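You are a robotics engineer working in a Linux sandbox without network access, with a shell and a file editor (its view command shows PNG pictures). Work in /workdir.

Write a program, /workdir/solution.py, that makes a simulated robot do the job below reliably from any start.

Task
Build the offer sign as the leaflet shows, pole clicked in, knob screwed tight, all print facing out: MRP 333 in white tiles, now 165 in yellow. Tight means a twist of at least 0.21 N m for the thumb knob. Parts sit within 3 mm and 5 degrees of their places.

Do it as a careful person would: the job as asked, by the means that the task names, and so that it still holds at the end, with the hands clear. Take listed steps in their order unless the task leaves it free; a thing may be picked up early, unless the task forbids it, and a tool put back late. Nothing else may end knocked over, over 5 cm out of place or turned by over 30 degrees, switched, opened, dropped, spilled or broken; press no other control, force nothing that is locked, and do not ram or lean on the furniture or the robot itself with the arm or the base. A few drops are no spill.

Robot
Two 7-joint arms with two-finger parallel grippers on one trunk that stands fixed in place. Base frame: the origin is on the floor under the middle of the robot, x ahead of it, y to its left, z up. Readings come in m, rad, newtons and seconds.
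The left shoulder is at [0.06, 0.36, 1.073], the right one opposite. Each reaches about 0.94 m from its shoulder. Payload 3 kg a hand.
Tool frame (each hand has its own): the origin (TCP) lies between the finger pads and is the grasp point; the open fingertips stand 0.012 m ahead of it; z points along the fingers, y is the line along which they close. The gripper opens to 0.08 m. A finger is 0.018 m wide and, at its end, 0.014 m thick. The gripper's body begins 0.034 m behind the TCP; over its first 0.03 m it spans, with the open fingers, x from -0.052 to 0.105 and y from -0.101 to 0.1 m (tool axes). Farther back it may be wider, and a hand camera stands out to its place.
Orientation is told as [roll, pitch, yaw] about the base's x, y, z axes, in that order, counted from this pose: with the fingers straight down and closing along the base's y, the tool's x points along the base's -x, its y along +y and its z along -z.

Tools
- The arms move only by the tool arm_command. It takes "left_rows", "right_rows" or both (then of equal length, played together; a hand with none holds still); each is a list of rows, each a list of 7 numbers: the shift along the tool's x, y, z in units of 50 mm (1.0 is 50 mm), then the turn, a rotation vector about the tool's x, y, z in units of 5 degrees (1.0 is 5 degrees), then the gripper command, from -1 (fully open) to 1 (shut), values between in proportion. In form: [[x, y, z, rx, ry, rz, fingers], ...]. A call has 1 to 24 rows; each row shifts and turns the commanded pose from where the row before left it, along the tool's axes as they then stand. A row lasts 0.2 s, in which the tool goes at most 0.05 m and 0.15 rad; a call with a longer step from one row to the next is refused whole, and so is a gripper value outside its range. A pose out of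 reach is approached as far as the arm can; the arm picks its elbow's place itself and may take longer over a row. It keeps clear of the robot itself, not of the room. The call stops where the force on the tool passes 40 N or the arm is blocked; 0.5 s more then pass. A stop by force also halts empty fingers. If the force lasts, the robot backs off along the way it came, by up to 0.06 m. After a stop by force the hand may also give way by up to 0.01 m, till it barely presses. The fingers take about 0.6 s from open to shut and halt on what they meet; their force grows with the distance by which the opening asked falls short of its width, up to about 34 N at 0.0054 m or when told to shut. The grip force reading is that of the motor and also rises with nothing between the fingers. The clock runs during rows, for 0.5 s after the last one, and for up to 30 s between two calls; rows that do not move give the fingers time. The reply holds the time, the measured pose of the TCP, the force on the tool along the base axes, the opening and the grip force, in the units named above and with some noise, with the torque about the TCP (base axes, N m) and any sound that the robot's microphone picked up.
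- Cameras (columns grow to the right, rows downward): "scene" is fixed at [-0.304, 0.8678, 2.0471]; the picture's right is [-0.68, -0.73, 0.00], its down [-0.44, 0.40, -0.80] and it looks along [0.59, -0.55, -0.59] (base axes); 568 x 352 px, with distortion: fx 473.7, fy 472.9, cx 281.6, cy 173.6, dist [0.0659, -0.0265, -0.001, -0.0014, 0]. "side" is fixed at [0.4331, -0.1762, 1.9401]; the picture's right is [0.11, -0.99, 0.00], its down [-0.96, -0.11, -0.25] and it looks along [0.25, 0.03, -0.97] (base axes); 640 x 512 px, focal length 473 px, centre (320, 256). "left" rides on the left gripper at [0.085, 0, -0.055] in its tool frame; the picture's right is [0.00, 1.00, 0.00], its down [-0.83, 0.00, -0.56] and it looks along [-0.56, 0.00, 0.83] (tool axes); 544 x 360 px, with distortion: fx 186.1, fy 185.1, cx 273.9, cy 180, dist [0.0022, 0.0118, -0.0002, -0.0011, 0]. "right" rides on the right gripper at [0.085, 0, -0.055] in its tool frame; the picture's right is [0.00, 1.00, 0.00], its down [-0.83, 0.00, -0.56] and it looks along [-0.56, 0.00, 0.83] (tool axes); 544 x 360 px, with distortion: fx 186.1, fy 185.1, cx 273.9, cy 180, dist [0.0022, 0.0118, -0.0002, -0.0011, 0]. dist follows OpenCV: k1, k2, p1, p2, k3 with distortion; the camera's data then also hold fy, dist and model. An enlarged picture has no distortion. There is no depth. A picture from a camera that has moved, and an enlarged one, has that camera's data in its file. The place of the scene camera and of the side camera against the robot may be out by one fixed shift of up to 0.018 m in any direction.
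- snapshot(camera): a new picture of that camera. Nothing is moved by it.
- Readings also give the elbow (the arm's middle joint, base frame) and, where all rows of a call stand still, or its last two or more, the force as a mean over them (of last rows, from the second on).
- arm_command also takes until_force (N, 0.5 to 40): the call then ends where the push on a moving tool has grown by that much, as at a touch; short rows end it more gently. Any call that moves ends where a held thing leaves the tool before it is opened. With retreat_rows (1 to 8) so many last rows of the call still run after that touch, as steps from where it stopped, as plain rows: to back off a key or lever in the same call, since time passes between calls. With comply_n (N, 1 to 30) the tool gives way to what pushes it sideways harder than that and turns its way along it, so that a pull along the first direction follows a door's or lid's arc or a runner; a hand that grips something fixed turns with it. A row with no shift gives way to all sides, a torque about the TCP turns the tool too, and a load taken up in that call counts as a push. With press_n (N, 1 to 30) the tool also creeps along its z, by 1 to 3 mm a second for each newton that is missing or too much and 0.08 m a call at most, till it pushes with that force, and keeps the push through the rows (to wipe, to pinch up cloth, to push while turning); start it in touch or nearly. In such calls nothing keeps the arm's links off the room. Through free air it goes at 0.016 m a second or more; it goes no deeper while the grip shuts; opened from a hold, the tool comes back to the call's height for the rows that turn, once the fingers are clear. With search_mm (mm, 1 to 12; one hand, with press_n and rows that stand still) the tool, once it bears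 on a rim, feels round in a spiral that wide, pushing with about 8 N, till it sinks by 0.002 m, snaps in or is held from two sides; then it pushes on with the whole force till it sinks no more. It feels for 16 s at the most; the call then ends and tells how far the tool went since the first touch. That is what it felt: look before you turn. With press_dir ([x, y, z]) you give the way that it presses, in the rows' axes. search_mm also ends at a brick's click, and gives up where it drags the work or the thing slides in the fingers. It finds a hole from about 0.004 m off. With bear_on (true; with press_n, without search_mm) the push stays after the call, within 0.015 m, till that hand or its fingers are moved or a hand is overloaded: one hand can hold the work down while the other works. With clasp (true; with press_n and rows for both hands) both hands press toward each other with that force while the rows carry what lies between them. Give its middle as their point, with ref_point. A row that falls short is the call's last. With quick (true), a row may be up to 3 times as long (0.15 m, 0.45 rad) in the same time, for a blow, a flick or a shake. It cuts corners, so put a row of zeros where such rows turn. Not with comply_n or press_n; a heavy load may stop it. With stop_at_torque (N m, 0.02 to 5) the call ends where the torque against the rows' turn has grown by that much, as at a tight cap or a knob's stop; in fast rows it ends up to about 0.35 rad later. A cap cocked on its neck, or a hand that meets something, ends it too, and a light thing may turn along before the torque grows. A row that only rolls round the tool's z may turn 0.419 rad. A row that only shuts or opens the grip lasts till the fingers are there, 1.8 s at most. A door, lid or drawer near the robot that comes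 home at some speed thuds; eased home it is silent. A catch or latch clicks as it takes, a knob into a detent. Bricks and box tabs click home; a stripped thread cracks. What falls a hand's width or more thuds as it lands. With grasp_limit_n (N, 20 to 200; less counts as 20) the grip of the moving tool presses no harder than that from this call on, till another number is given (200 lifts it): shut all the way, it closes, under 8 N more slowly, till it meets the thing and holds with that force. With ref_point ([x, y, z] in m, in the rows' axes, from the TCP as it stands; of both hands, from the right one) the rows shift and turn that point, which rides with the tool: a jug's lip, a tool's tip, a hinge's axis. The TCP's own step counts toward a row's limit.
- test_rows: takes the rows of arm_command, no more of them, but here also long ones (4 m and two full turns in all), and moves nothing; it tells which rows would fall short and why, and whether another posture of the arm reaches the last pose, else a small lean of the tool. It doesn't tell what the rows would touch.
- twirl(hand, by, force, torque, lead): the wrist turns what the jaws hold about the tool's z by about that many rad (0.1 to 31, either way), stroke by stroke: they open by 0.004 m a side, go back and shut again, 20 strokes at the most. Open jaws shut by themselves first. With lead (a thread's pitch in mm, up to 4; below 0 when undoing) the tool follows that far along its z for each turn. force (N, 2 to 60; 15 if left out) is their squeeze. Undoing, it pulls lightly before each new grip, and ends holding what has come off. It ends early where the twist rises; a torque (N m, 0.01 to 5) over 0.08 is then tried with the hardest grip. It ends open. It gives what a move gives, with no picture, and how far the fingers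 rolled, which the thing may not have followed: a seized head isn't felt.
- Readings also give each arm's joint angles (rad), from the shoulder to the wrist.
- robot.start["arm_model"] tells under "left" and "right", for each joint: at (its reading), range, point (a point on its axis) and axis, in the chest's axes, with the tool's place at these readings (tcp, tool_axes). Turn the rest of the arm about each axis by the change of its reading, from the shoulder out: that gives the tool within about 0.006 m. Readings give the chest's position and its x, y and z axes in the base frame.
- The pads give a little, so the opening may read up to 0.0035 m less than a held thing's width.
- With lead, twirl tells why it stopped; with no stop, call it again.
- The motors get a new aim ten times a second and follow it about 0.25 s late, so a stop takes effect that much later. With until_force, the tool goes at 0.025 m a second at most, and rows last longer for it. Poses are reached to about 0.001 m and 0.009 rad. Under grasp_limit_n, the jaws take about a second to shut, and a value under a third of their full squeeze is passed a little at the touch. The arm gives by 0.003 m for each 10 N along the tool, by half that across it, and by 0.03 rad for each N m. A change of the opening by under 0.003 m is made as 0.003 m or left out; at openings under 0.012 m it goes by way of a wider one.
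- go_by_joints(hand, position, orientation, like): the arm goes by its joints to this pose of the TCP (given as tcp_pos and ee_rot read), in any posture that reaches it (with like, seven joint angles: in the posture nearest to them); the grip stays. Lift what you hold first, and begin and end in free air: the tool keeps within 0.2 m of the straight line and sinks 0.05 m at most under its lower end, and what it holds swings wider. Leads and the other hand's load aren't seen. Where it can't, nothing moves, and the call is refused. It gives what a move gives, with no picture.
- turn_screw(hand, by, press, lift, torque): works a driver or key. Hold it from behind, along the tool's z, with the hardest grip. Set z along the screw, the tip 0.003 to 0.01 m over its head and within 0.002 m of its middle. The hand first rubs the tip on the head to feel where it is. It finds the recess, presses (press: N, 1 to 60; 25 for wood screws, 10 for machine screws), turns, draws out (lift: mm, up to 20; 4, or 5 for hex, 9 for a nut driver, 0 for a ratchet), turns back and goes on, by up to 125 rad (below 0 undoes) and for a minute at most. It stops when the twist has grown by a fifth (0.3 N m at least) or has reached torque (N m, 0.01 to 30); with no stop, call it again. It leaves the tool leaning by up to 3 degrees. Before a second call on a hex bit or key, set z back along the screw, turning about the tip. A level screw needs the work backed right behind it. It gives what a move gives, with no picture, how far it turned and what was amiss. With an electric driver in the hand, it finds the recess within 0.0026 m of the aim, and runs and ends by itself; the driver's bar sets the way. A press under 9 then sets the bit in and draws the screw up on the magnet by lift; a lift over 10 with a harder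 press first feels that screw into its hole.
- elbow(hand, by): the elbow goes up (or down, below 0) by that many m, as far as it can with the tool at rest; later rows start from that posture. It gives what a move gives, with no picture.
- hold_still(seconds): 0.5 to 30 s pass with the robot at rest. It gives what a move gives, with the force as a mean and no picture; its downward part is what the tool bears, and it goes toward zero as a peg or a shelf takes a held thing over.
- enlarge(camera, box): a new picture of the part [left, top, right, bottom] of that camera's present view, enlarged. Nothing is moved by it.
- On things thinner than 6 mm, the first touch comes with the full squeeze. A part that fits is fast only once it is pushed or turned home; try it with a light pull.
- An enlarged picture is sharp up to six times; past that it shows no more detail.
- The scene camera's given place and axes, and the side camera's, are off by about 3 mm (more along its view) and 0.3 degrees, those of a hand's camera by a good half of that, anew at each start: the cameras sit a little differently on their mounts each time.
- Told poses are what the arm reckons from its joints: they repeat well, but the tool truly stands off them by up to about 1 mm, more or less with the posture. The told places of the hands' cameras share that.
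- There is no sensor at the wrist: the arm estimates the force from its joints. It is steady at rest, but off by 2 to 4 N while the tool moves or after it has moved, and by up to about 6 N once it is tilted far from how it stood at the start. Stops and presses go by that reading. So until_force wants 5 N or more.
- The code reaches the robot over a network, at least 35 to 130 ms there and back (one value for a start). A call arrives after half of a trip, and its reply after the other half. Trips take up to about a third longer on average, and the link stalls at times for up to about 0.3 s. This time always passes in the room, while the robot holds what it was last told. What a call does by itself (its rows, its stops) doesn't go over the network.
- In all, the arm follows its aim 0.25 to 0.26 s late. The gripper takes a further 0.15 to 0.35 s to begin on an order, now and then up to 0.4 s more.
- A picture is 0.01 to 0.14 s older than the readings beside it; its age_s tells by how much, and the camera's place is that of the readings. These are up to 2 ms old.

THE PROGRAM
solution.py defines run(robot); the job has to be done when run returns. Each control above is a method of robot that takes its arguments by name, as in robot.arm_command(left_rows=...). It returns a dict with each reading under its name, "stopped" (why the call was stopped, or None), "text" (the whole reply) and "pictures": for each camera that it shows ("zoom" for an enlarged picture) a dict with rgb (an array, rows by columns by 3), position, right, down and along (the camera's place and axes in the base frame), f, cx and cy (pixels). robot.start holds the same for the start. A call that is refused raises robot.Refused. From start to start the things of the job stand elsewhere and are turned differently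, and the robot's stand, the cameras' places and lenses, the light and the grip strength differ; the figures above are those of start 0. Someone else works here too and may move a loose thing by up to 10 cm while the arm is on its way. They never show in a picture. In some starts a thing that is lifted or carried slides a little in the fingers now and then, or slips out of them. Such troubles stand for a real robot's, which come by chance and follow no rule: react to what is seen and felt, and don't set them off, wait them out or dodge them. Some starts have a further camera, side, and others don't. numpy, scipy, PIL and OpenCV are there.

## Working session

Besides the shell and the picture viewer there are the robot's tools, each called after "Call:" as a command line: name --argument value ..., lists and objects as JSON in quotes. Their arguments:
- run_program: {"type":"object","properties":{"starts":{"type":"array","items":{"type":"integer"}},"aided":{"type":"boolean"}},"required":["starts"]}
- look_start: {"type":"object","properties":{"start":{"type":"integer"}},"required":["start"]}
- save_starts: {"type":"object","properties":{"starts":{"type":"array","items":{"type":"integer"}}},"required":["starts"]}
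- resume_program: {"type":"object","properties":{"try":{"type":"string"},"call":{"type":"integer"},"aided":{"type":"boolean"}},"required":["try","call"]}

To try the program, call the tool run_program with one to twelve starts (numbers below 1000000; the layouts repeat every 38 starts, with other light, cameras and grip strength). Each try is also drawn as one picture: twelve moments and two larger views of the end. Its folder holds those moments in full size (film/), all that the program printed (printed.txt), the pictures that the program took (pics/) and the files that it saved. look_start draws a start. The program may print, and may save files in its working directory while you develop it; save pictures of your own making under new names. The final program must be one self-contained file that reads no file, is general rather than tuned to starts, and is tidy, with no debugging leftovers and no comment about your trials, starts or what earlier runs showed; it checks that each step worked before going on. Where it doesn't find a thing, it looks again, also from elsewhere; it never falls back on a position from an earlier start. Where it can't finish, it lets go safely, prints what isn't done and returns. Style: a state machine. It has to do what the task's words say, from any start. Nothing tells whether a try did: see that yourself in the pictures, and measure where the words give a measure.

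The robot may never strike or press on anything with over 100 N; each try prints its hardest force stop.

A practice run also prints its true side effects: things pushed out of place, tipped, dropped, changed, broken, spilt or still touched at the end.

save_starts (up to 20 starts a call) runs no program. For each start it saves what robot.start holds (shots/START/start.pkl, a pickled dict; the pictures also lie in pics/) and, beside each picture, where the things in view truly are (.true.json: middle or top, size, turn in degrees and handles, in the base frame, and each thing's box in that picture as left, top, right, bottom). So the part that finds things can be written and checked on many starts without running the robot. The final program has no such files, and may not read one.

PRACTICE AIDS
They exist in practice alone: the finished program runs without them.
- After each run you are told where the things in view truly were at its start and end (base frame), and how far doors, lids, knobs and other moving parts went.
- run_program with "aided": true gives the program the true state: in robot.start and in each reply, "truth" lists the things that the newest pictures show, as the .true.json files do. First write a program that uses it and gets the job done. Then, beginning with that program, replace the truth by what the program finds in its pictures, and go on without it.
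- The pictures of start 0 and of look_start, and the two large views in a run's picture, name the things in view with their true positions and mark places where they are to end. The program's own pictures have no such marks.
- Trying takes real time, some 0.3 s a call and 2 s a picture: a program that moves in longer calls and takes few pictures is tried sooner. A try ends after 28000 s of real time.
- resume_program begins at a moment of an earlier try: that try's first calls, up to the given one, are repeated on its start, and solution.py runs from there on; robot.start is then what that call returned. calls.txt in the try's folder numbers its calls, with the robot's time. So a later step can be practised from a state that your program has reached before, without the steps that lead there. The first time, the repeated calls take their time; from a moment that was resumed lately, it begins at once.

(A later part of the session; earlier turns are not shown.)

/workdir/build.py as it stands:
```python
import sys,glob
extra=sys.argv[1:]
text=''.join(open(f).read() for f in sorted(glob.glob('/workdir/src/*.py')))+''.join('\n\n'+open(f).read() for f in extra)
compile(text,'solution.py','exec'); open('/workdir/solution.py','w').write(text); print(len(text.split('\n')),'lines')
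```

```bash
cd /workdir && cut -c1-170 runs/048_start244/log.txt | grep -v "^      way" | head -60; cp -r src src_048; python3 build.py dev/trace.py
```

```text
#169 0s/220s approach right frame  lean 35 cost 6.19 -> station MAKESHIFT at [-105.5  -63.    26. ] y[ 1. -0. -0.] z[ 0.   0.7 -0.7] w3 put lean 45
      o001 fit frame 0.49 moved [ 0.8 -0.6 -0.1] 0.6deg  err [-0.6 -1.   0.4] h0 tilt9 
      o002 fit frame 0.49 moved [-0.  -0.   0.1] 0.2deg  err [-0.7 -1.1  0.5] h-0 tilt9 
#175 344s/229s grasp 
      gap 2.7
#183 352s/239s carry 
#186 360s/251s align 
      o003 held frame 1 0.44/0.62/0.19 moved [ 1.5 -1.9 -0.2] 0.1deg  err [-0.8 -1.6  0.2] h-1 tilt0
#192 365s/257s insert 
      height 0.0 [-2.6  2.8  7.1]
#193 366s/259s release 
#195 370s/261s approach right frame  lean 9 cost 1.19 -> pole
      o004 fit frame 0.67 moved [-0.6  0.7 -0.2] 0.2deg  err [-0.4 -0.3  0.3] h-0 tilt0 
      o005 fit frame 0.66 moved [0.2 0.  0. ] 0.0deg  err [-0.2 -0.3  0.3] h-0 tilt0 
#202 378s/267s grasp 
      gap 24.0
#210 387s/274s carry 
#215 398s/286s align 
      o006 fit pole 0.82 moved [-0.2 -0.8  0.1] 0.3deg  err [-1.5 -0.5 -1. ] h-90 tilt0 
      o007 held frame 1 0.63/0.63/0.30 moved [-0.7  0.2  0.3] 0.5deg  err [-1.  -0.7 -0.1] h0 tilt1
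#221 402s/292s insert 
       right arm_command #222 ['stopped in row 23 (right hand): touch; the commanded pose no'] [-0.4, 2.0, -2.2] 0.024
       right arm_command #223 ['stopped in row 10 (right hand): it sank and bears again, or '] [-0.2, 2.6, 0.3] 0.024
      press 9 {'search_mm': 4} [  0.5   0.  -15.8] ["right joints allow a turn about the tool's z of: [5.061, -1.047]", 'the right tool went since the first touch: [0.000
      height 0.4 [-0.2  2.6  0.3]
#223 411s/302s release 
#225 414s/305s verify 
      o008 fit pole 0.59 moved [-0.9 -0.3  0. ] 0.1deg  err [-2.6 -0.9 -1.1] h-90 tilt0 
      o009 fit frame 0.55 moved [ 1.9 -0.5 -0.3] 0.8deg  err [-1.4 -0.4  0.1] h0 tilt1 
      misfit 2.0 -0.3 0.8
3047 lines
```

Call:
run_program --starts '[252,253,254,255,256,257,258,259,260,261,262,263]' --aided true

```text
start 252: the program ran to its end; ended at 779 s after 438 calls; force stops 0; side effects: none; picture: runs/049_start252/film.png
truly, at the start (base frame, m): sign foot middle [0.605, 0.037, 0.9], turned -102.0 degrees; sign frame middle [0.667, -0.215, 0.944], turned -90.0 degrees; name plate middle [0.548, -0.167, 0.906], turned -90.0 degrees; offer disc middle [0.568, -0.277, 0.929], turned -90.0 degrees; white number three tile middle [0.552, 0.449, 0.905], turned -90.0 degrees; white number three tile middle [0.552, 0.335, 0.905], turned -90.0 degrees; white number three tile middle [0.552, 0.221, 0.905], turned -90.0 degrees; yellow number one tile middle [0.608, 0.335, 0.914], turned -90.0 degrees; yellow number six tile middle [0.608, 0.221, 0.914], turned -90.0 degrees; yellow number five tile middle [0.608, 0.449, 0.914], turned -90.0 degrees; sign pole middle [0.704, -0.355, 0.974], turned -90.0 degrees; thumb knob middle [0.834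, -0.252, 0.888], turned -178.0 degrees; yellow number seven tile middle [0.608, 0.392, 0.914], turned -90.0 degrees; white number eight tile middle [0.552, 0.392, 0.905], turned -90.0 degrees; yellow number eight tile middle [0.608, 0.278, 0.914], turned -90.0 degrees; number tile holder middle [0.58, 0.335, 0.887], turned -90.0 degrees
truly, at the end (base frame, m): sign foot middle [0.606, 0.036, 0.9], turned -102.0 degrees; sign frame middle [0.616, 0.034, 1.003], turned -102.0 degrees; name plate middle [0.636, 0.074, 1.071], turned -102.0 degrees; offer disc middle [0.614, -0.034, 1.094], turned -102.0 degrees; white number three tile middle [0.602, 0.032, 1.028], turned -102.0 degrees; white number three tile middle [0.595, -0.005, 1.028], turned -102.0 degrees; white number three tile middle [0.587, -0.043, 1.028], turned -102.0 degrees; yellow number one tile middle [0.584, 0.06, 0.977], turned -102.0 degrees; yellow number six tile middle [0.574, 0.013, 0.977], turned -102.0 degrees; yellow number five tile middle [0.564, -0.034, 0.977], turned -102.0 degrees; sign pole middle [0.647, 0.028, 0.979], turned -102.0 degrees; thumb knob middle [0.647, 0.028, 1.073], turned -150.0 degrees; white number eight tile middle [0.552, 0.392, 0.905], turned -90.0 degrees; yellow number seven tile middle [0.608, 0.392, 0.914], turned -90.0 degrees; white number two tile middle [0.552, 0.278, 0.905], turned -90.0 degrees; number tile holder middle [0.58, 0.335, 0.887], turned -90.0 degrees
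truly, parts that move: spray bottle trigger turns from 0 (shut) to 20 (open) degrees: -0 at the start, -0 to -0 on the way, -0 at the end
The sign is built.

start 253: the program ran to its end; ended at 927 s after 534 calls; force stops 0; side effects: none; picture: runs/049_start253/film.png
truly, at the start (base frame, m): sign foot middle [0.716, 0.002, 0.9], turned -89.0 degrees; sign frame middle [0.766, -0.237, 0.944], turned -94.0 degrees; name plate middle [0.651, -0.181, 0.906], turned -94.0 degrees; offer disc middle [0.663, -0.292, 0.929], turned -94.0 degrees; white number three tile middle [0.652, 0.399, 0.905], turned -90.0 degrees; white number three tile middle [0.652, 0.285, 0.905], turned -90.0 degrees; white number three tile middle [0.652, 0.171, 0.905], turned -90.0 degrees; yellow number one tile middle [0.708, 0.285, 0.914], turned -90.0 degrees; yellow number six tile middle [0.708, 0.171, 0.914], turned -90.0 degrees; yellow number five tile middle [0.708, 0.399, 0.914], turned -90.0 degrees; sign pole middle [0.793, -0.379, 0.974], turned -94.0 degrees; thumb knob middle [0.771, -0.442, 0.888], turned 40.0 degrees; sign parts holder middle [0.721, -0.256, 0.895], turned -94.0 degrees; white number two tile middle [0.652, 0.228, 0.905], turned -90.0 degrees; white number eight tile middle [0.652, 0.342, 0.905], turned -90.0 degrees; yellow number eight tile middle [0.708, 0.228, 0.914], turned -90.0 degrees
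truly, at the end (base frame, m): sign foot middle [0.681, 0.004, 0.9], turned -89.0 degrees; sign frame middle [0.692, 0.004, 1.003], turned -89.0 degrees; name plate middle [0.702, 0.049, 1.071], turned -89.0 degrees; offer disc middle [0.706, -0.061, 1.094], turned -89.0 degrees; white number three tile middle [0.679, -0.001, 1.028], turned -89.0 degrees; white number three tile middle [0.679, -0.039, 1.028], turned -89.0 degrees; white number three tile middle [0.68, -0.077, 1.028], turned -90.0 degrees; yellow number one tile middle [0.655, 0.022, 0.977], turned -89.0 degrees; yellow number six tile middle [0.655, -0.025, 0.977], turned -89.0 degrees; yellow number five tile middle [0.655, -0.073, 0.977], turned -89.0 degrees; sign pole middle [0.723, 0.005, 0.979], turned -179.0 degrees; thumb knob middle [0.723, 0.004, 1.073], turned 41.0 degrees; white number eight tile middle [0.652, 0.342, 0.905], turned -90.0 degrees; yellow number seven tile middle [0.708, 0.342, 0.914], turned -90.0 degrees
truly, parts that move: spray bottle trigger turns from 0 (shut) to 20 (open) degrees: -0 at the start, -0 to -0 on the way, -0 at the end
Setback: the white tile does not sit home.
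The sign is built.

start 254: the program ran to its end; ended at 833 s after 474 calls; force stops 0; side effects: none; picture: runs/049_start254/film.png
truly, at the start (base frame, m): sign foot middle [0.761, -0.075, 0.9], turned -89.0 degrees; sign frame middle [0.764, -0.303, 0.944], turned -90.0 degrees; name plate middle [0.645, -0.255, 0.906], turned -90.0 degrees; offer disc middle [0.665, -0.365, 0.929], turned -90.0 degrees; white number three tile middle [0.652, 0.349, 0.905], turned -90.0 degrees; white number three tile middle [0.652, 0.235, 0.905], turned -90.0 degrees; white number three tile middle [0.652, 0.121, 0.905], turned -90.0 degrees; yellow number one tile middle [0.708, 0.235, 0.914], turned -90.0 degrees; yellow number six tile middle [0.708, 0.121, 0.914], turned -90.0 degrees; yellow number five tile middle [0.708, 0.349, 0.914], turned -90.0 degrees; sign pole middle [0.8, -0.443, 0.974], turned -90.0 degrees; thumb knob middle [0.641, -0.508, 0.888], turned -118.0 degrees; yellow number eight tile middle [0.708, 0.178, 0.914], turned -90.0 degrees; white number two tile middle [0.652, 0.178, 0.905], turned -90.0 degrees; yellow number seven tile middle [0.708, 0.292, 0.914], turned -90.0 degrees; white number eight tile middle [0.652, 0.292, 0.905], turned -90.0 degrees
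truly, at the end (base frame, m): sign foot middle [0.716, -0.076, 0.9], turned -89.0 degrees; sign frame middle [0.727, -0.076, 1.003], turned -88.0 degrees; name plate middle [0.737, -0.032, 1.071], turned -88.0 degrees; offer disc middle [0.74, -0.142, 1.094], turned -88.0 degrees; white number three tile middle [0.714, -0.082, 1.028], turned -89.0 degrees; white number three tile middle [0.715, -0.119, 1.028], turned -88.0 degrees; white number three tile middle [0.716, -0.157, 1.028], turned -88.0 degrees; yellow number one tile middle [0.689, -0.058, 0.977], turned -88.0 degrees; yellow number six tile middle [0.691, -0.105, 0.977], turned -88.0 degrees; yellow number five tile middle [0.692, -0.154, 0.977], turned -88.0 degrees; sign pole middle [0.758, -0.075, 0.979], turned -88.0 degrees; thumb knob middle [0.758, -0.075, 1.073], turned -85.0 degrees; white number eight tile middle [0.652, 0.292, 0.905], turned -90.0 degrees
truly, parts that move: spray bottle trigger turns from 0 (shut) to 20 (open) degrees: -0 at the start, -0 to -0 on the way, -0 at the end
The sign is built.

start 255: the program ran to its end; ended at 1198 s after 658 calls; force stops 0; side effects: none; picture: runs/049_start255/film.png
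truly, at the start (base frame, m): sign foot middle [0.633, -0.062, 0.9], turned -91.0 degrees; sign frame middle [0.667, -0.337, 0.944], turned -91.0 degrees; name plate middle [0.549, -0.287, 0.906], turned -91.0 degrees; offer disc middle [0.567, -0.397, 0.929], turned -91.0 degrees; white number three tile middle [0.552, 0.349, 0.905], turned -90.0 degrees; white number three tile middle [0.552, 0.235, 0.905], turned -90.0 degrees; white number three tile middle [0.552, 0.121, 0.905], turned -90.0 degrees; yellow number one tile middle [0.608, 0.235, 0.914], turned -90.0 degrees; yellow number six tile middle [0.608, 0.121, 0.914], turned -90.0 degrees; yellow number five tile middle [0.608, 0.349, 0.914], turned -90.0 degrees; sign pole middle [0.701, -0.477, 0.974], turned -91.0 degrees; thumb knob middle [0.829, -0.372, 0.888], turned -119.0 degrees; yellow number eight tile middle [0.608, 0.178, 0.914], turned -90.0 degrees; yellow number seven tile middle [0.608, 0.292, 0.914], turned -90.0 degrees; white number two tile middle [0.552, 0.178, 0.905], turned -90.0 degrees; white number eight tile middle [0.552, 0.292, 0.905], turned -90.0 degrees
truly, at the end (base frame, m): sign foot middle [0.633, -0.062, 0.9], turned -91.0 degrees; sign frame middle [0.643, -0.062, 1.003], turned -91.0 degrees; name plate middle [0.655, -0.019, 1.071], turned -91.0 degrees; offer disc middle [0.654, -0.128, 1.094], turned -91.0 degrees; white number three tile middle [0.63, -0.067, 1.028], turned -91.0 degrees; white number three tile middle [0.629, -0.105, 1.028], turned -91.0 degrees; white number three tile middle [0.628, -0.143, 1.028], turned -91.0 degrees; yellow number one tile middle [0.607, -0.043, 0.977], turned -91.0 degrees; yellow number six tile middle [0.606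, -0.09, 0.977], turned -91.0 degrees; yellow number five tile middle [0.604, -0.138, 0.977], turned -91.0 degrees; sign pole middle [0.674, -0.063, 0.979], turned -1.0 degrees; thumb knob middle [0.674, -0.063, 1.073], turned -81.0 degrees; white number eight tile middle [0.556, 0.292, 0.905], turned -91.0 degrees; sign parts holder middle [0.623, -0.358, 0.895], turned -91.0 degrees; yellow number seven tile middle [0.612, 0.292, 0.914], turned -91.0 degrees; number tile holder middle [0.583, 0.235, 0.887], turned -91.0 degrees
Setback: the left arm was stopped: stopped in row 7 (left hand): the held thing left the tool; the commanded pose is now the measured one.
Setback: the yellow tile is the other way round.
The sign is built.

start 256: the program ran to its end; ended at 1781 s after 817 calls; force stops 0; side effects: none; picture: runs/049_start256/film.png
truly, at the start (base frame, m): sign foot middle [0.754, -0.007, 0.9], turned -85.0 degrees; sign frame middle [0.81, -0.244, 0.944], turned -90.0 degrees; name plate middle [0.691, -0.197, 0.906], turned -90.0 degrees; offer disc middle [0.712, -0.307, 0.929], turned -90.0 degrees; white number three tile middle [0.702, 0.399, 0.905], turned -90.0 degrees; white number three tile middle [0.702, 0.285, 0.905], turned -90.0 degrees; white number three tile middle [0.702, 0.171, 0.905], turned -90.0 degrees; yellow number one tile middle [0.758, 0.285, 0.914], turned -90.0 degrees; yellow number six tile middle [0.758, 0.171, 0.914], turned -90.0 degrees; yellow number five tile middle [0.758, 0.399, 0.914], turned -90.0 degrees; sign pole middle [0.847, -0.384, 0.974], turned -90.0 degrees; thumb knob middle [0.806, -0.485, 0.888], turned -56.0 degrees; white number two tile middle [0.702, 0.228,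 0.905], turned -90.0 degrees; white number eight tile middle [0.702, 0.342, 0.905], turned -90.0 degrees; yellow number eight tile middle [0.758, 0.228, 0.914], turned -90.0 degrees; sign parts holder middle [0.766, -0.267, 0.895], turned -90.0 degrees
truly, at the end (base frame, m): sign foot middle [0.686, -0.011, 0.9], turned -85.0 degrees; sign frame middle [0.696, -0.011, 1.003], turned -85.0 degrees; name plate middle [0.703, 0.035, 1.071], turned -85.0 degrees; offer disc middle [0.714, -0.075, 1.094], turned -85.0 degrees; white number three tile middle [0.684, -0.016, 1.028], turned -85.0 degrees; white number three tile middle [0.688, -0.054, 1.028], turned -85.0 degrees; white number three tile middle [0.691, -0.092, 1.028], turned -85.0 degrees; yellow number one tile middle [0.658, 0.006, 0.977], turned -85.0 degrees; yellow number six tile middle [0.662, -0.043, 0.977], turned -85.0 degrees; yellow number five tile middle [0.667, -0.091, 0.977], turned -85.0 degrees; sign pole middle [0.728, -0.007, 0.979], turned 5.0 degrees; thumb knob middle [0.727, -0.007, 1.073], turned -14.0 degrees; white number eight tile middle [0.702, 0.342, 0.905], turned -90.0 degrees
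truly, parts that move: spray bottle trigger turns from 0 (shut) to 20 (open) degrees: -0 at the start, -0 to -0 on the way, -0 at the end
Setback: the frame is not where it was.
Setback: the right arm was stopped: stopped in row 4 (right hand): the held thing left the tool; the commanded pose is now the measured one.
Setback: no hand can bring the knob to its place.
Setback: no hand can bring the knob to its place.
Setback: no hand can bring the knob to its place.
Setback: no hand can bring the knob to its place.
Setback: no hand can bring the knob to its place.
Setback: no hand can bring the knob to its place.
Setback: the frame is not where it was.
The sign is built.

start 257: the program ran to its end; ended at 974 s after 570 calls; force stops 0; side effects: none; picture: runs/049_start257/film.png
truly, at the start (base frame, m): sign foot middle [0.757, -0.066, 0.9], turned -91.0 degrees; sign frame middle [0.814, -0.303, 0.944], turned -90.0 degrees; name plate middle [0.695, -0.255, 0.906], turned -90.0 degrees; offer disc middle [0.715, -0.365, 0.929], turned -90.0 degrees; white number three tile middle [0.702, 0.349, 0.905], turned -90.0 degrees; white number three tile middle [0.702, 0.235, 0.905], turned -90.0 degrees; white number three tile middle [0.702, 0.121, 0.905], turned -90.0 degrees; yellow number one tile middle [0.758, 0.235, 0.914], turned -90.0 degrees; yellow number six tile middle [0.758, 0.121, 0.914], turned -90.0 degrees; yellow number five tile middle [0.758, 0.349, 0.914], turned -90.0 degrees; sign pole middle [0.85, -0.443, 0.974], turned -90.0 degrees; thumb knob middle [0.784, -0.593, 0.888], turned -92.0 degrees; white number two tile middle [0.702, 0.178, 0.905], turned -90.0 degrees; white number eight tile middle [0.702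, 0.292, 0.905], turned -90.0 degrees; yellow number eight tile middle [0.758, 0.178, 0.914], turned -90.0 degrees; number tile holder middle [0.73, 0.235, 0.887], turned -90.0 degrees
truly, at the end (base frame, m): sign foot middle [0.709, -0.067, 0.9], turned -91.0 degrees; sign frame middle [0.72, -0.067, 1.003], turned -91.0 degrees; name plate middle [0.731, -0.023, 1.071], turned -91.0 degrees; offer disc middle [0.73, -0.134, 1.094], turned -91.0 degrees; white number three tile middle [0.707, -0.072, 1.028], turned -91.0 degrees; white number three tile middle [0.706, -0.11, 1.028], turned -91.0 degrees; white number three tile middle [0.705, -0.149, 1.028], turned -91.0 degrees; yellow number one tile middle [0.683, -0.048, 0.977], turned -91.0 degrees; yellow number six tile middle [0.682, -0.096, 0.977], turned -91.0 degrees; yellow number five tile middle [0.682, -0.144, 0.977], turned -91.0 degrees; sign pole middle [0.751, -0.068, 0.979], turned -1.0 degrees; thumb knob middle [0.751, -0.068, 1.073], turned -64.0 degrees
truly, parts that move: spray bottle trigger turns from 0 (shut) to 20 (open) degrees: -0 at the start, -0 to -0 on the way, -0 at the end
The sign is built.

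start 258: the program ran to its end; ended at 843 s after 469 calls; force stops 0; side effects: none; picture: runs/049_start258/film.png
truly, at the start (base frame, m): sign foot middle [0.66, 0.086, 0.9], turned -76.0 degrees; sign frame middle [0.714, -0.153, 0.944], turned -90.0 degrees; name plate middle [0.595, -0.105, 0.906], turned -90.0 degrees; offer disc middle [0.615, -0.215, 0.929], turned -90.0 degrees; white number three tile middle [0.602, 0.499, 0.905], turned -90.0 degrees; white number three tile middle [0.602, 0.385, 0.905], turned -90.0 degrees; white number three tile middle [0.602, 0.271, 0.905], turned -90.0 degrees; yellow number one tile middle [0.658, 0.385, 0.914], turned -90.0 degrees; yellow number six tile middle [0.658, 0.271, 0.914], turned -90.0 degrees; yellow number five tile middle [0.658, 0.499, 0.914], turned -90.0 degrees; sign pole middle [0.75, -0.293, 0.974], turned -90.0 degrees; thumb knob middle [0.638, -0.305, 0.896], turned 15.0 degrees; white number two tile middle [0.602, 0.328, 0.905], turned -90.0 degrees; white number eight tile middle [0.602, 0.442, 0.905], turned -90.0 degrees; sign parts holder middle [0.67, -0.175, 0.895], turned -90.0 degrees; yellow number eight tile middle [0.658, 0.328, 0.914], turned -90.0 degrees
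truly, at the end (base frame, m): sign foot middle [0.661, 0.086, 0.9], turned -76.0 degrees; sign frame middle [0.671, 0.088, 1.003], turned -77.0 degrees; name plate middle [0.671, 0.133, 1.071], turned -77.0 degrees; offer disc middle [0.696, 0.027, 1.094], turned -77.0 degrees; white number three tile middle [0.659, 0.081, 1.028], turned -77.0 degrees; white number three tile middle [0.668, 0.043, 1.028], turned -77.0 degrees; white number three tile middle [0.677, 0.006, 1.028], turned -77.0 degrees; yellow number one tile middle [0.63, 0.098, 0.977], turned -76.0 degrees; yellow number six tile middle [0.642, 0.051, 0.977], turned -77.0 degrees; yellow number five tile middle [0.653, 0.004, 0.977], turned -77.0 degrees; sign pole middle [0.701, 0.095, 0.979], turned -167.0 degrees; thumb knob middle [0.701, 0.095, 1.073], turned 11.0 degrees; white number eight tile middle [0.602, 0.442, 0.905], turned -90.0 degrees; yellow number seven tile middle [0.658, 0.441, 0.914], turned -90.0 degrees; white number two tile middle [0.602, 0.328, 0.905], turned -90.0 degrees; number tile holder middle [0.63, 0.384, 0.887], turned -90.0 degrees
The sign is built.

start 259: the program ran to its end; ended at 930 s after 530 calls; force stops 0; side effects: none; picture: runs/049_start259/film.png
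truly, at the start (base frame, m): sign foot middle [0.723, 0.038, 0.9], turned -82.0 degrees; sign frame middle [0.766, -0.238, 0.944], turned -93.0 degrees; name plate middle [0.65, -0.183, 0.906], turned -93.0 degrees; offer disc middle [0.663, -0.294, 0.929], turned -93.0 degrees; white number three tile middle [0.652, 0.449, 0.905], turned -90.0 degrees; white number three tile middle [0.652, 0.335, 0.905], turned -90.0 degrees; white number three tile middle [0.652, 0.221, 0.905], turned -90.0 degrees; yellow number one tile middle [0.708, 0.335, 0.914], turned -90.0 degrees; yellow number six tile middle [0.708, 0.221, 0.914], turned -90.0 degrees; yellow number five tile middle [0.708, 0.449, 0.914], turned -90.0 degrees; sign pole middle [0.793, -0.38, 0.974], turned -93.0 degrees; thumb knob middle [0.73, -0.447, 0.888], turned -176.0 degrees; white number eight tile middle [0.652, 0.392, 0.905], turned -90.0 degrees; yellow number seven tile middle [0.708, 0.392, 0.914], turned -90.0 degrees; white number two tile middle [0.652, 0.278, 0.905], turned -90.0 degrees; yellow number eight tile middle [0.708, 0.278, 0.914], turned -90.0 degrees
truly, at the end (base frame, m): sign foot middle [0.704, 0.039, 0.9], turned -82.0 degrees; sign frame middle [0.715, 0.041, 1.003], turned -82.0 degrees; name plate middle [0.719, 0.085, 1.071], turned -82.0 degrees; offer disc middle [0.734, -0.023, 1.094], turned -82.0 degrees; white number three tile middle [0.702, 0.034, 1.028], turned -82.0 degrees; white number three tile middle [0.708, -0.004, 1.028], turned -82.0 degrees; white number three tile middle [0.713, -0.041, 1.028], turned -82.0 degrees; yellow number one tile middle [0.675, 0.054, 0.977], turned -82.0 degrees; yellow number six tile middle [0.682, 0.007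, 0.977], turned -82.0 degrees; yellow number five tile middle [0.689, -0.04, 0.977], turned -82.0 degrees; sign pole middle [0.745, 0.045, 0.979], turned -82.0 degrees; thumb knob middle [0.745, 0.045, 1.073], turned 102.0 degrees; white number eight tile middle [0.652, 0.392, 0.905], turned -90.0 degrees; yellow number seven tile middle [0.708, 0.392, 0.914], turned -90.0 degrees; white number two tile middle [0.653, 0.278, 0.905], turned -90.0 degrees; number tile holder middle [0.681, 0.335, 0.887], turned -90.0 degrees
truly, parts that move: spray bottle trigger turns from 0 (shut) to 20 (open) degrees: -0 at the start, -0 to -0 on the way, -0 at the end
The sign is built.

start 260: the program ran to its end; ended at 980 s after 548 calls; force stops 0; side effects: none; picture: runs/049_start260/film.png
truly, at the start (base frame, m): sign foot middle [0.755, 0.046, 0.9], turned -94.0 degrees; sign frame middle [0.814, -0.203, 0.944], turned -90.0 degrees; name plate middle [0.695, -0.155, 0.906], turned -90.0 degrees; offer disc middle [0.715, -0.265, 0.929], turned -90.0 degrees; white number three tile middle [0.702, 0.449, 0.905], turned -90.0 degrees; white number three tile middle [0.702, 0.335, 0.905], turned -90.0 degrees; white number three tile middle [0.702, 0.221, 0.905], turned -90.0 degrees; yellow number one tile middle [0.758, 0.335, 0.914], turned -90.0 degrees; yellow number six tile middle [0.758, 0.221, 0.914], turned -90.0 degrees; yellow number five tile middle [0.758, 0.449, 0.914], turned -90.0 degrees; sign pole middle [0.85, -0.343, 0.974], turned -90.0 degrees; thumb knob middle [0.643, -0.287, 0.888], turned -50.0 degrees; white number two tile middle [0.702, 0.278, 0.905], turned -90.0 degrees; white number eight tile middle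 [0.702, 0.392, 0.905], turned -90.0 degrees; yellow number eight tile middle [0.758, 0.278, 0.914], turned -90.0 degrees; number tile holder middle [0.73, 0.335, 0.887], turned -90.0 degrees
truly, at the end (base frame, m): sign foot middle [0.7, 0.048, 0.9], turned -94.0 degrees; sign frame middle [0.711, 0.047, 1.003], turned -95.0 degrees; name plate middle [0.725, 0.09, 1.071], turned -95.0 degrees; offer disc middle [0.715, -0.019, 1.094], turned -95.0 degrees; white number three tile middle [0.697, 0.042, 1.028], turned -95.0 degrees; white number three tile middle [0.694, 0.006, 1.028], turned -95.0 degrees; white number three tile middle [0.691, -0.033, 1.028], turned -95.0 degrees; yellow number one tile middle [0.675, 0.069, 0.977], turned -95.0 degrees; yellow number six tile middle [0.671, 0.021, 0.977], turned -95.0 degrees; yellow number five tile middle [0.667, -0.027, 0.977], turned -95.0 degrees; sign pole middle [0.742, 0.045, 0.979], turned -95.0 degrees; thumb knob middle [0.742, 0.045, 1.073], turned -52.0 degrees; white number eight tile middle [0.702, 0.392, 0.905], turned -90.0 degrees
truly, parts that move: spray bottle trigger turns from 0 (shut) to 20 (open) degrees: -0 at the start, -0 to -0 on the way, -0 at the end
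The sign is built.

start 261: the program ran to its end; ended at 1222 s after 650 calls; force stops 0; side effects: none; picture: runs/049_start261/film.png
truly, at the start (base frame, m): sign foot middle [0.807, 0.076, 0.9], turned -92.0 degrees; sign frame middle [0.814, -0.153, 0.944], turned -90.0 degrees; name plate middle [0.695, -0.105, 0.906], turned -90.0 degrees; offer disc middle [0.715, -0.215, 0.929], turned -90.0 degrees; white number three tile middle [0.702, 0.499, 0.905], turned -90.0 degrees; white number three tile middle [0.702, 0.385, 0.905], turned -90.0 degrees; white number three tile middle [0.702, 0.271, 0.905], turned -90.0 degrees; yellow number one tile middle [0.758, 0.385, 0.914], turned -90.0 degrees; yellow number six tile middle [0.758, 0.271, 0.914], turned -90.0 degrees; yellow number five tile middle [0.758, 0.499, 0.914], turned -90.0 degrees; sign pole middle [0.85, -0.293, 0.974], turned -90.0 degrees; thumb knob middle [0.696, -0.384, 0.888], turned 174.0 degrees; white number two tile middle [0.702, 0.328, 0.905], turned -90.0 degrees; white number eight tile middle [0.702, 0.442, 0.905], turned -90.0 degrees; yellow number eight tile middle [0.758, 0.328, 0.914], turned -90.0 degrees; yellow number seven tile middle [0.758, 0.442, 0.914], turned -90.0 degrees
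truly, at the end (base frame, m): sign foot middle [0.694, 0.075, 0.9], turned -92.0 degrees; sign frame middle [0.705, 0.075, 1.003], turned -92.0 degrees; name plate middle [0.717, 0.118, 1.071], turned -92.0 degrees; offer disc middle [0.713, 0.008, 1.094], turned -92.0 degrees; white number three tile middle [0.691, 0.07, 1.028], turned -92.0 degrees; white number three tile middle [0.69, 0.032, 1.028], turned -92.0 degrees; white number three tile middle [0.689, -0.006, 1.028], turned -92.0 degrees; yellow number one tile middle [0.668, 0.095, 0.977], turned -92.0 degrees; yellow number six tile middle [0.667, 0.046, 0.977], turned -92.0 degrees; yellow number five tile middle [0.665, -0.001, 0.977], turned -92.0 degrees; sign pole middle [0.736, 0.074, 0.979], turned -92.0 degrees; thumb knob middle [0.736, 0.074, 1.073], turned 168.0 degrees; white number eight tile middle [0.703, 0.442, 0.905], turned -90.0 degrees; white number two tile middle [0.703, 0.328, 0.905], turned -90.0 degrees
truly, parts that move: spray bottle trigger turns from 0 (shut) to 20 (open) degrees: -0 at the start, -0 to -0 on the way, -0 at the end
Setback: the right arm was stopped: stopped in row 4 (right hand): the held thing left the tool; the commanded pose is now the measured one.
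Setback: the left arm was stopped: stopped in row 5 (left hand): the held thing left the tool; the commanded pose is now the measured one.
Setback: the left arm was stopped: stopped in row 1 (left hand): the held thing left the tool; the commanded pose is now the measured one.
The sign is built.

start 262: the program ran to its end; ended at 1008 s after 555 calls; force stops 0; side effects: none; picture: runs/049_start262/film.png
truly, at the start (base frame, m): sign foot middle [0.64, 0.0, 0.9], turned -90.0 degrees; sign frame middle [0.649, -0.232, 0.944], turned 90.0 degrees; name plate middle [0.542, -0.218, 0.906], turned -90.0 degrees; offer disc middle [0.562, -0.328, 0.929], turned -90.0 degrees; white number three tile middle [0.552, 0.399, 0.905], turned -90.0 degrees; white number three tile middle [0.552, 0.285, 0.905], turned -90.0 degrees; white number three tile middle [0.552, 0.171, 0.905], turned -90.0 degrees; yellow number one tile middle [0.608, 0.285, 0.914], turned -90.0 degrees; yellow number six tile middle [0.608, 0.171, 0.914], turned -90.0 degrees; yellow number five tile middle [0.608, 0.399, 0.914], turned -90.0 degrees; sign pole middle [0.696, -0.407, 0.974], turned -90.0 degrees; thumb knob middle [0.503, 0.03, 0.888], turned 65.0 degrees; white number two tile middle [0.552, 0.228, 0.905], turned -90.0 degrees; yellow number eight tile middle [0.608, 0.228, 0.914], turned -90.0 degrees; white number eight tile middle [0.552, 0.342, 0.905], turned -90.0 degrees; number tile holder middle [0.58, 0.285, 0.887], turned -90.0 degrees
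truly, at the end (base frame, m): sign foot middle [0.64, 0.0, 0.9], turned -90.0 degrees; sign frame middle [0.651, 0.0, 1.003], turned -90.0 degrees; name plate middle [0.662, 0.043, 1.071], turned -90.0 degrees; offer disc middle [0.662, -0.066, 1.094], turned -90.0 degrees; white number three tile middle [0.637, -0.005, 1.028], turned -90.0 degrees; white number three tile middle [0.637, -0.043, 1.028], turned -91.0 degrees; white number three tile middle [0.637, -0.08, 1.028], turned -90.0 degrees; yellow number one tile middle [0.614, 0.019, 0.977], turned -90.0 degrees; yellow number six tile middle [0.613, -0.029, 0.977], turned -90.0 degrees; yellow number five tile middle [0.613, -0.077, 0.977], turned -90.0 degrees; sign pole middle [0.682, 0.0, 0.979], turned -90.0 degrees; thumb knob middle [0.682, 0.0, 1.073], turned 35.0 degrees; white number eight tile middle [0.552, 0.342, 0.905], turned -90.0 degrees; yellow number seven tile middle [0.608, 0.342, 0.914], turned -90.0 degrees; number tile holder middle [0.58, 0.285, 0.887], turned -90.0 degrees; white number two tile middle [0.552, 0.228, 0.905], turned -90.0 degrees
Setback: the pole did not go in.
The sign is built.

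start 263: the program ran to its end; ended at 1208 s after 626 calls; force stops 0; side effects: none; picture: runs/049_start263/film.png
truly, at the start (base frame, m): sign foot middle [0.773, -0.111, 0.9], turned -84.0 degrees; sign frame middle [0.768, -0.367, 0.944], turned -92.0 degrees; name plate middle [0.651, -0.315, 0.906], turned -92.0 degrees; offer disc middle [0.667, -0.426, 0.929], turned -92.0 degrees; white number three tile middle [0.652, 0.299, 0.905], turned -90.0 degrees; white number three tile middle [0.652, 0.185, 0.905], turned -90.0 degrees; white number three tile middle [0.652, 0.071, 0.905], turned -90.0 degrees; yellow number one tile middle [0.708, 0.185, 0.914], turned -90.0 degrees; yellow number six tile middle [0.708, 0.071, 0.914], turned -90.0 degrees; yellow number five tile middle [0.708, 0.299, 0.914], turned -90.0 degrees; sign pole middle [0.8, -0.508, 0.974], turned -92.0 degrees; thumb knob middle [0.613, -0.176, 0.888], turned 68.0 degrees; white number eight tile middle [0.652, 0.242, 0.905], turned -90.0 degrees; yellow number seven tile middle [0.708, 0.242, 0.914], turned -90.0 degrees; white number two tile middle [0.652, 0.128, 0.905], turned -90.0 degrees; yellow number eight tile middle [0.708, 0.128, 0.914], turned -90.0 degrees
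truly, at the end (base frame, m): sign foot middle [0.723, -0.114, 0.9], turned -85.0 degrees; sign frame middle [0.733, -0.113, 1.003], turned -85.0 degrees; name plate middle [0.74, -0.069, 1.071], turned -85.0 degrees; offer disc middle [0.75, -0.178, 1.094], turned -85.0 degrees; white number three tile middle [0.728, -0.195, 1.028], turned -85.0 degrees; white number three tile middle [0.724, -0.157, 1.028], turned -85.0 degrees; white number three tile middle [0.721, -0.119, 1.028], turned -85.0 degrees; yellow number one tile middle [0.695, -0.098, 0.977], turned -85.0 degrees; yellow number six tile middle [0.699, -0.146, 0.977], turned -85.0 degrees; yellow number five tile middle [0.703, -0.193, 0.977], turned -85.0 degrees; sign pole middle [0.765, -0.11, 0.979], turned -85.0 degrees; thumb knob middle [0.765, -0.11, 1.073], turned 108.0 degrees
truly, parts that move: spray bottle trigger turns from 0 (shut) to 20 (open) degrees: -0 at the start, -0 to -0 on the way, -0 at the end
Setback: the frame is not where it was.
Setback: the right arm was stopped: stopped in row 6 (right hand): the held thing left the tool; the commanded pose is now the measured one.
Setback: the disc did not go in.
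The sign is built.
```

```bash
cd /workdir; grep -n "SETBACK\|^#" runs/049_start256/log.txt | cut -c1-200 | sed -n 1,120p
```

```text
1:#0 0s/0s calibrate 
2:#4 0s/3s survey 
7:#10 4s/201s search tile rack
11:#16 41s/226s search parts holder
15:#23 52s/243s search foot
19:#28 59s/262s search frame
23:#33 68s/294s read_tiles 
25:#37 76s/300s plan_pull 
29:#43 88s/318s approach right foot  lean 20 cost 1.26 -> station
32:#51 104s/328s grasp 
34:#58 111s/333s drag [-56. -20.   0.]
35:#61 117s/340s search foot
39:#66 123s/348s plan_pull 
40:#66 123s/349s approach right foot  lean 0 cost 1.02 -> station
43:#70 131s/354s grasp 
45:#77 138s/359s drag [-16.  20.   0.]
46:#80 143s/363s search foot
50:#85 151s/377s plan_pull 
51:#85 151s/379s approach right pole  lean 20 cost 1.23 -> foot
54:#90 160s/384s grasp 
56:#98 169s/391s carry 
58:#101 178s/405s align 
63:#107 184s/416s insert 
65:#108 188s/421s click 
68:#111 193s/427s release 
69:#113 196s/429s verify 
73:#114 196s/430s approach right frame  lean 9 cost 1.25 -> pole
75:   SETBACK the frame is not where it was 
76:#120 208s/438s recover 
77:#122 211s/439s search frame
83:#132 230s/464s approach right frame  lean 17 cost 1.30 -> pole
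86:#137 243s/471s grasp 
88:#145 251s/477s carry 
90:#148 259s/488s align 
93:#156 266s/496s insert 
95:#158 272s/503s release 
96:#160 276s/506s verify 
100:#161 276s/507s approach right knob  lean 10 cost 1.11 -> frame
103:#169 291s/516s grasp 
105:#177 300s/523s carry 
109:   SETBACK the right arm was stopped: stopped in row 4 (right hand): the held thing left the tool; the commanded pose is now the measured one 
110:#180 306s/530s recover 
111:#182 308s/532s search knob
116:   SETBACK no hand can bring the knob to its place 
117:#194 337s/588s recover 
118:#196 368s/603s search knob
122:   SETBACK no hand can bring the knob to its place 
123:#206 390s/661s recover 
124:#208 422s/677s search knob
128:   SETBACK no hand can bring the knob to its place 
129:#218 442s/738s recover 
130:#220 474s/754s search knob
134:   SETBACK no hand can bring the knob to its place 
135:#230 495s/810s recover 
136:#232 528s/826s search knob
140:   SETBACK no hand can bring the knob to its place 
141:#242 549s/894s recover 
142:#244 582s/911s search knob
146:   SETBACK no hand can bring the knob to its place 
147:#254 601s/981s recover 
148:#256 634s/999s search knob
183:#388 1015s/1404s approach right knob  lean 10 cost 1.11 -> frame
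186:#393 1027s/1411s grasp 
188:#401 1036s/1417s carry 
190:#405 1043s/1426s align 
195:#415 1054s/1439s start_knob 
197:#416 1055s/1441s release 
198:#418 1058s/1443s tighten 
206:#432 1262s/1679s verify 
210:#433 1262s/1680s approach left yellow tile 1 lean 28 cost 1.06 -> frame
213:#440 1274s/1688s grasp 
215:#447 1282s/1695s carry 
217:#450 1290s/1706s align 
220:#458 1296s/1714s insert 
222:#459 1297s/1716s release 
223:#461 1300s/1719s press_home 
224:#468 1309s/1727s verify 
228:#469 1309s/1728s approach left yellow tile 6 lean 0 cost 2.59 -> tile rack
231:#478 1322s/1737s grasp 
233:#486 1330s/1743s carry 
235:#489 1337s/1753s align 
239:#499 1347s/1768s insert 
241:#500 1350s/1772s release 
242:#503 1354s/1776s approach left yellow tile 6 lean 28 cost 1.06 -> frame
245:#510 1366s/1784s grasp 
247:#518 1375s/1791s carry 
249:#521 1383s/1802s align 
252:#529 1389s/1810s insert 
254:#530 1391s/1812s release 
255:#532 1393s/1816s press_home 
256:#538 1401s/1822s verify 
260:#539 1401s/1822s approach left yellow tile 5 lean 28 cost 1.06 -> frame
263:#548 1413s/1830s grasp 
265:#556 1422s/1837s carry 
267:#561 1434s/1854s align 
270:#569 1440s/1861s insert 
272:#570 1441s/1863s release 
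273:#572 1444s/1867s press_home 
274:#579 1453s/1876s verify 
278:#580 1453s/1876s approach left white tile 3 lean 28 cost 1.06 -> frame
281:#589 1465s/1885s grasp 
283:#593 1470s/1890s carry 
285:#597 1480s/1904s align 
288:#605 1485s/1912s insert 
290:#606 1487s/1914s release 
291:#608 1490s/1917s press_home 
292:#615 1498s/1923s verify 
296:#616 1498s/1924s approach left white tile 3 lean 28 cost 1.06 -> frame
299:#624 1509s/1931s grasp 
301:#632 1517s/1937s carry 
303:#636 1527s/1950s align 
306:#644 1532s/1958s insert 
308:#645 1534s/1960s release 
309:#647 1537s/1964s press_home 
310:#654 1546s/1971s verify 
314:#655 1546s/1972s approach left white tile 3 lean 0 cost 2.59 -> tile rack
317:#663 1559s/1981s grasp 
319:#671 1568s/1987s carry 
321:#675 1574s/1996s align 
325:#681 1582s/2007s insert 
```

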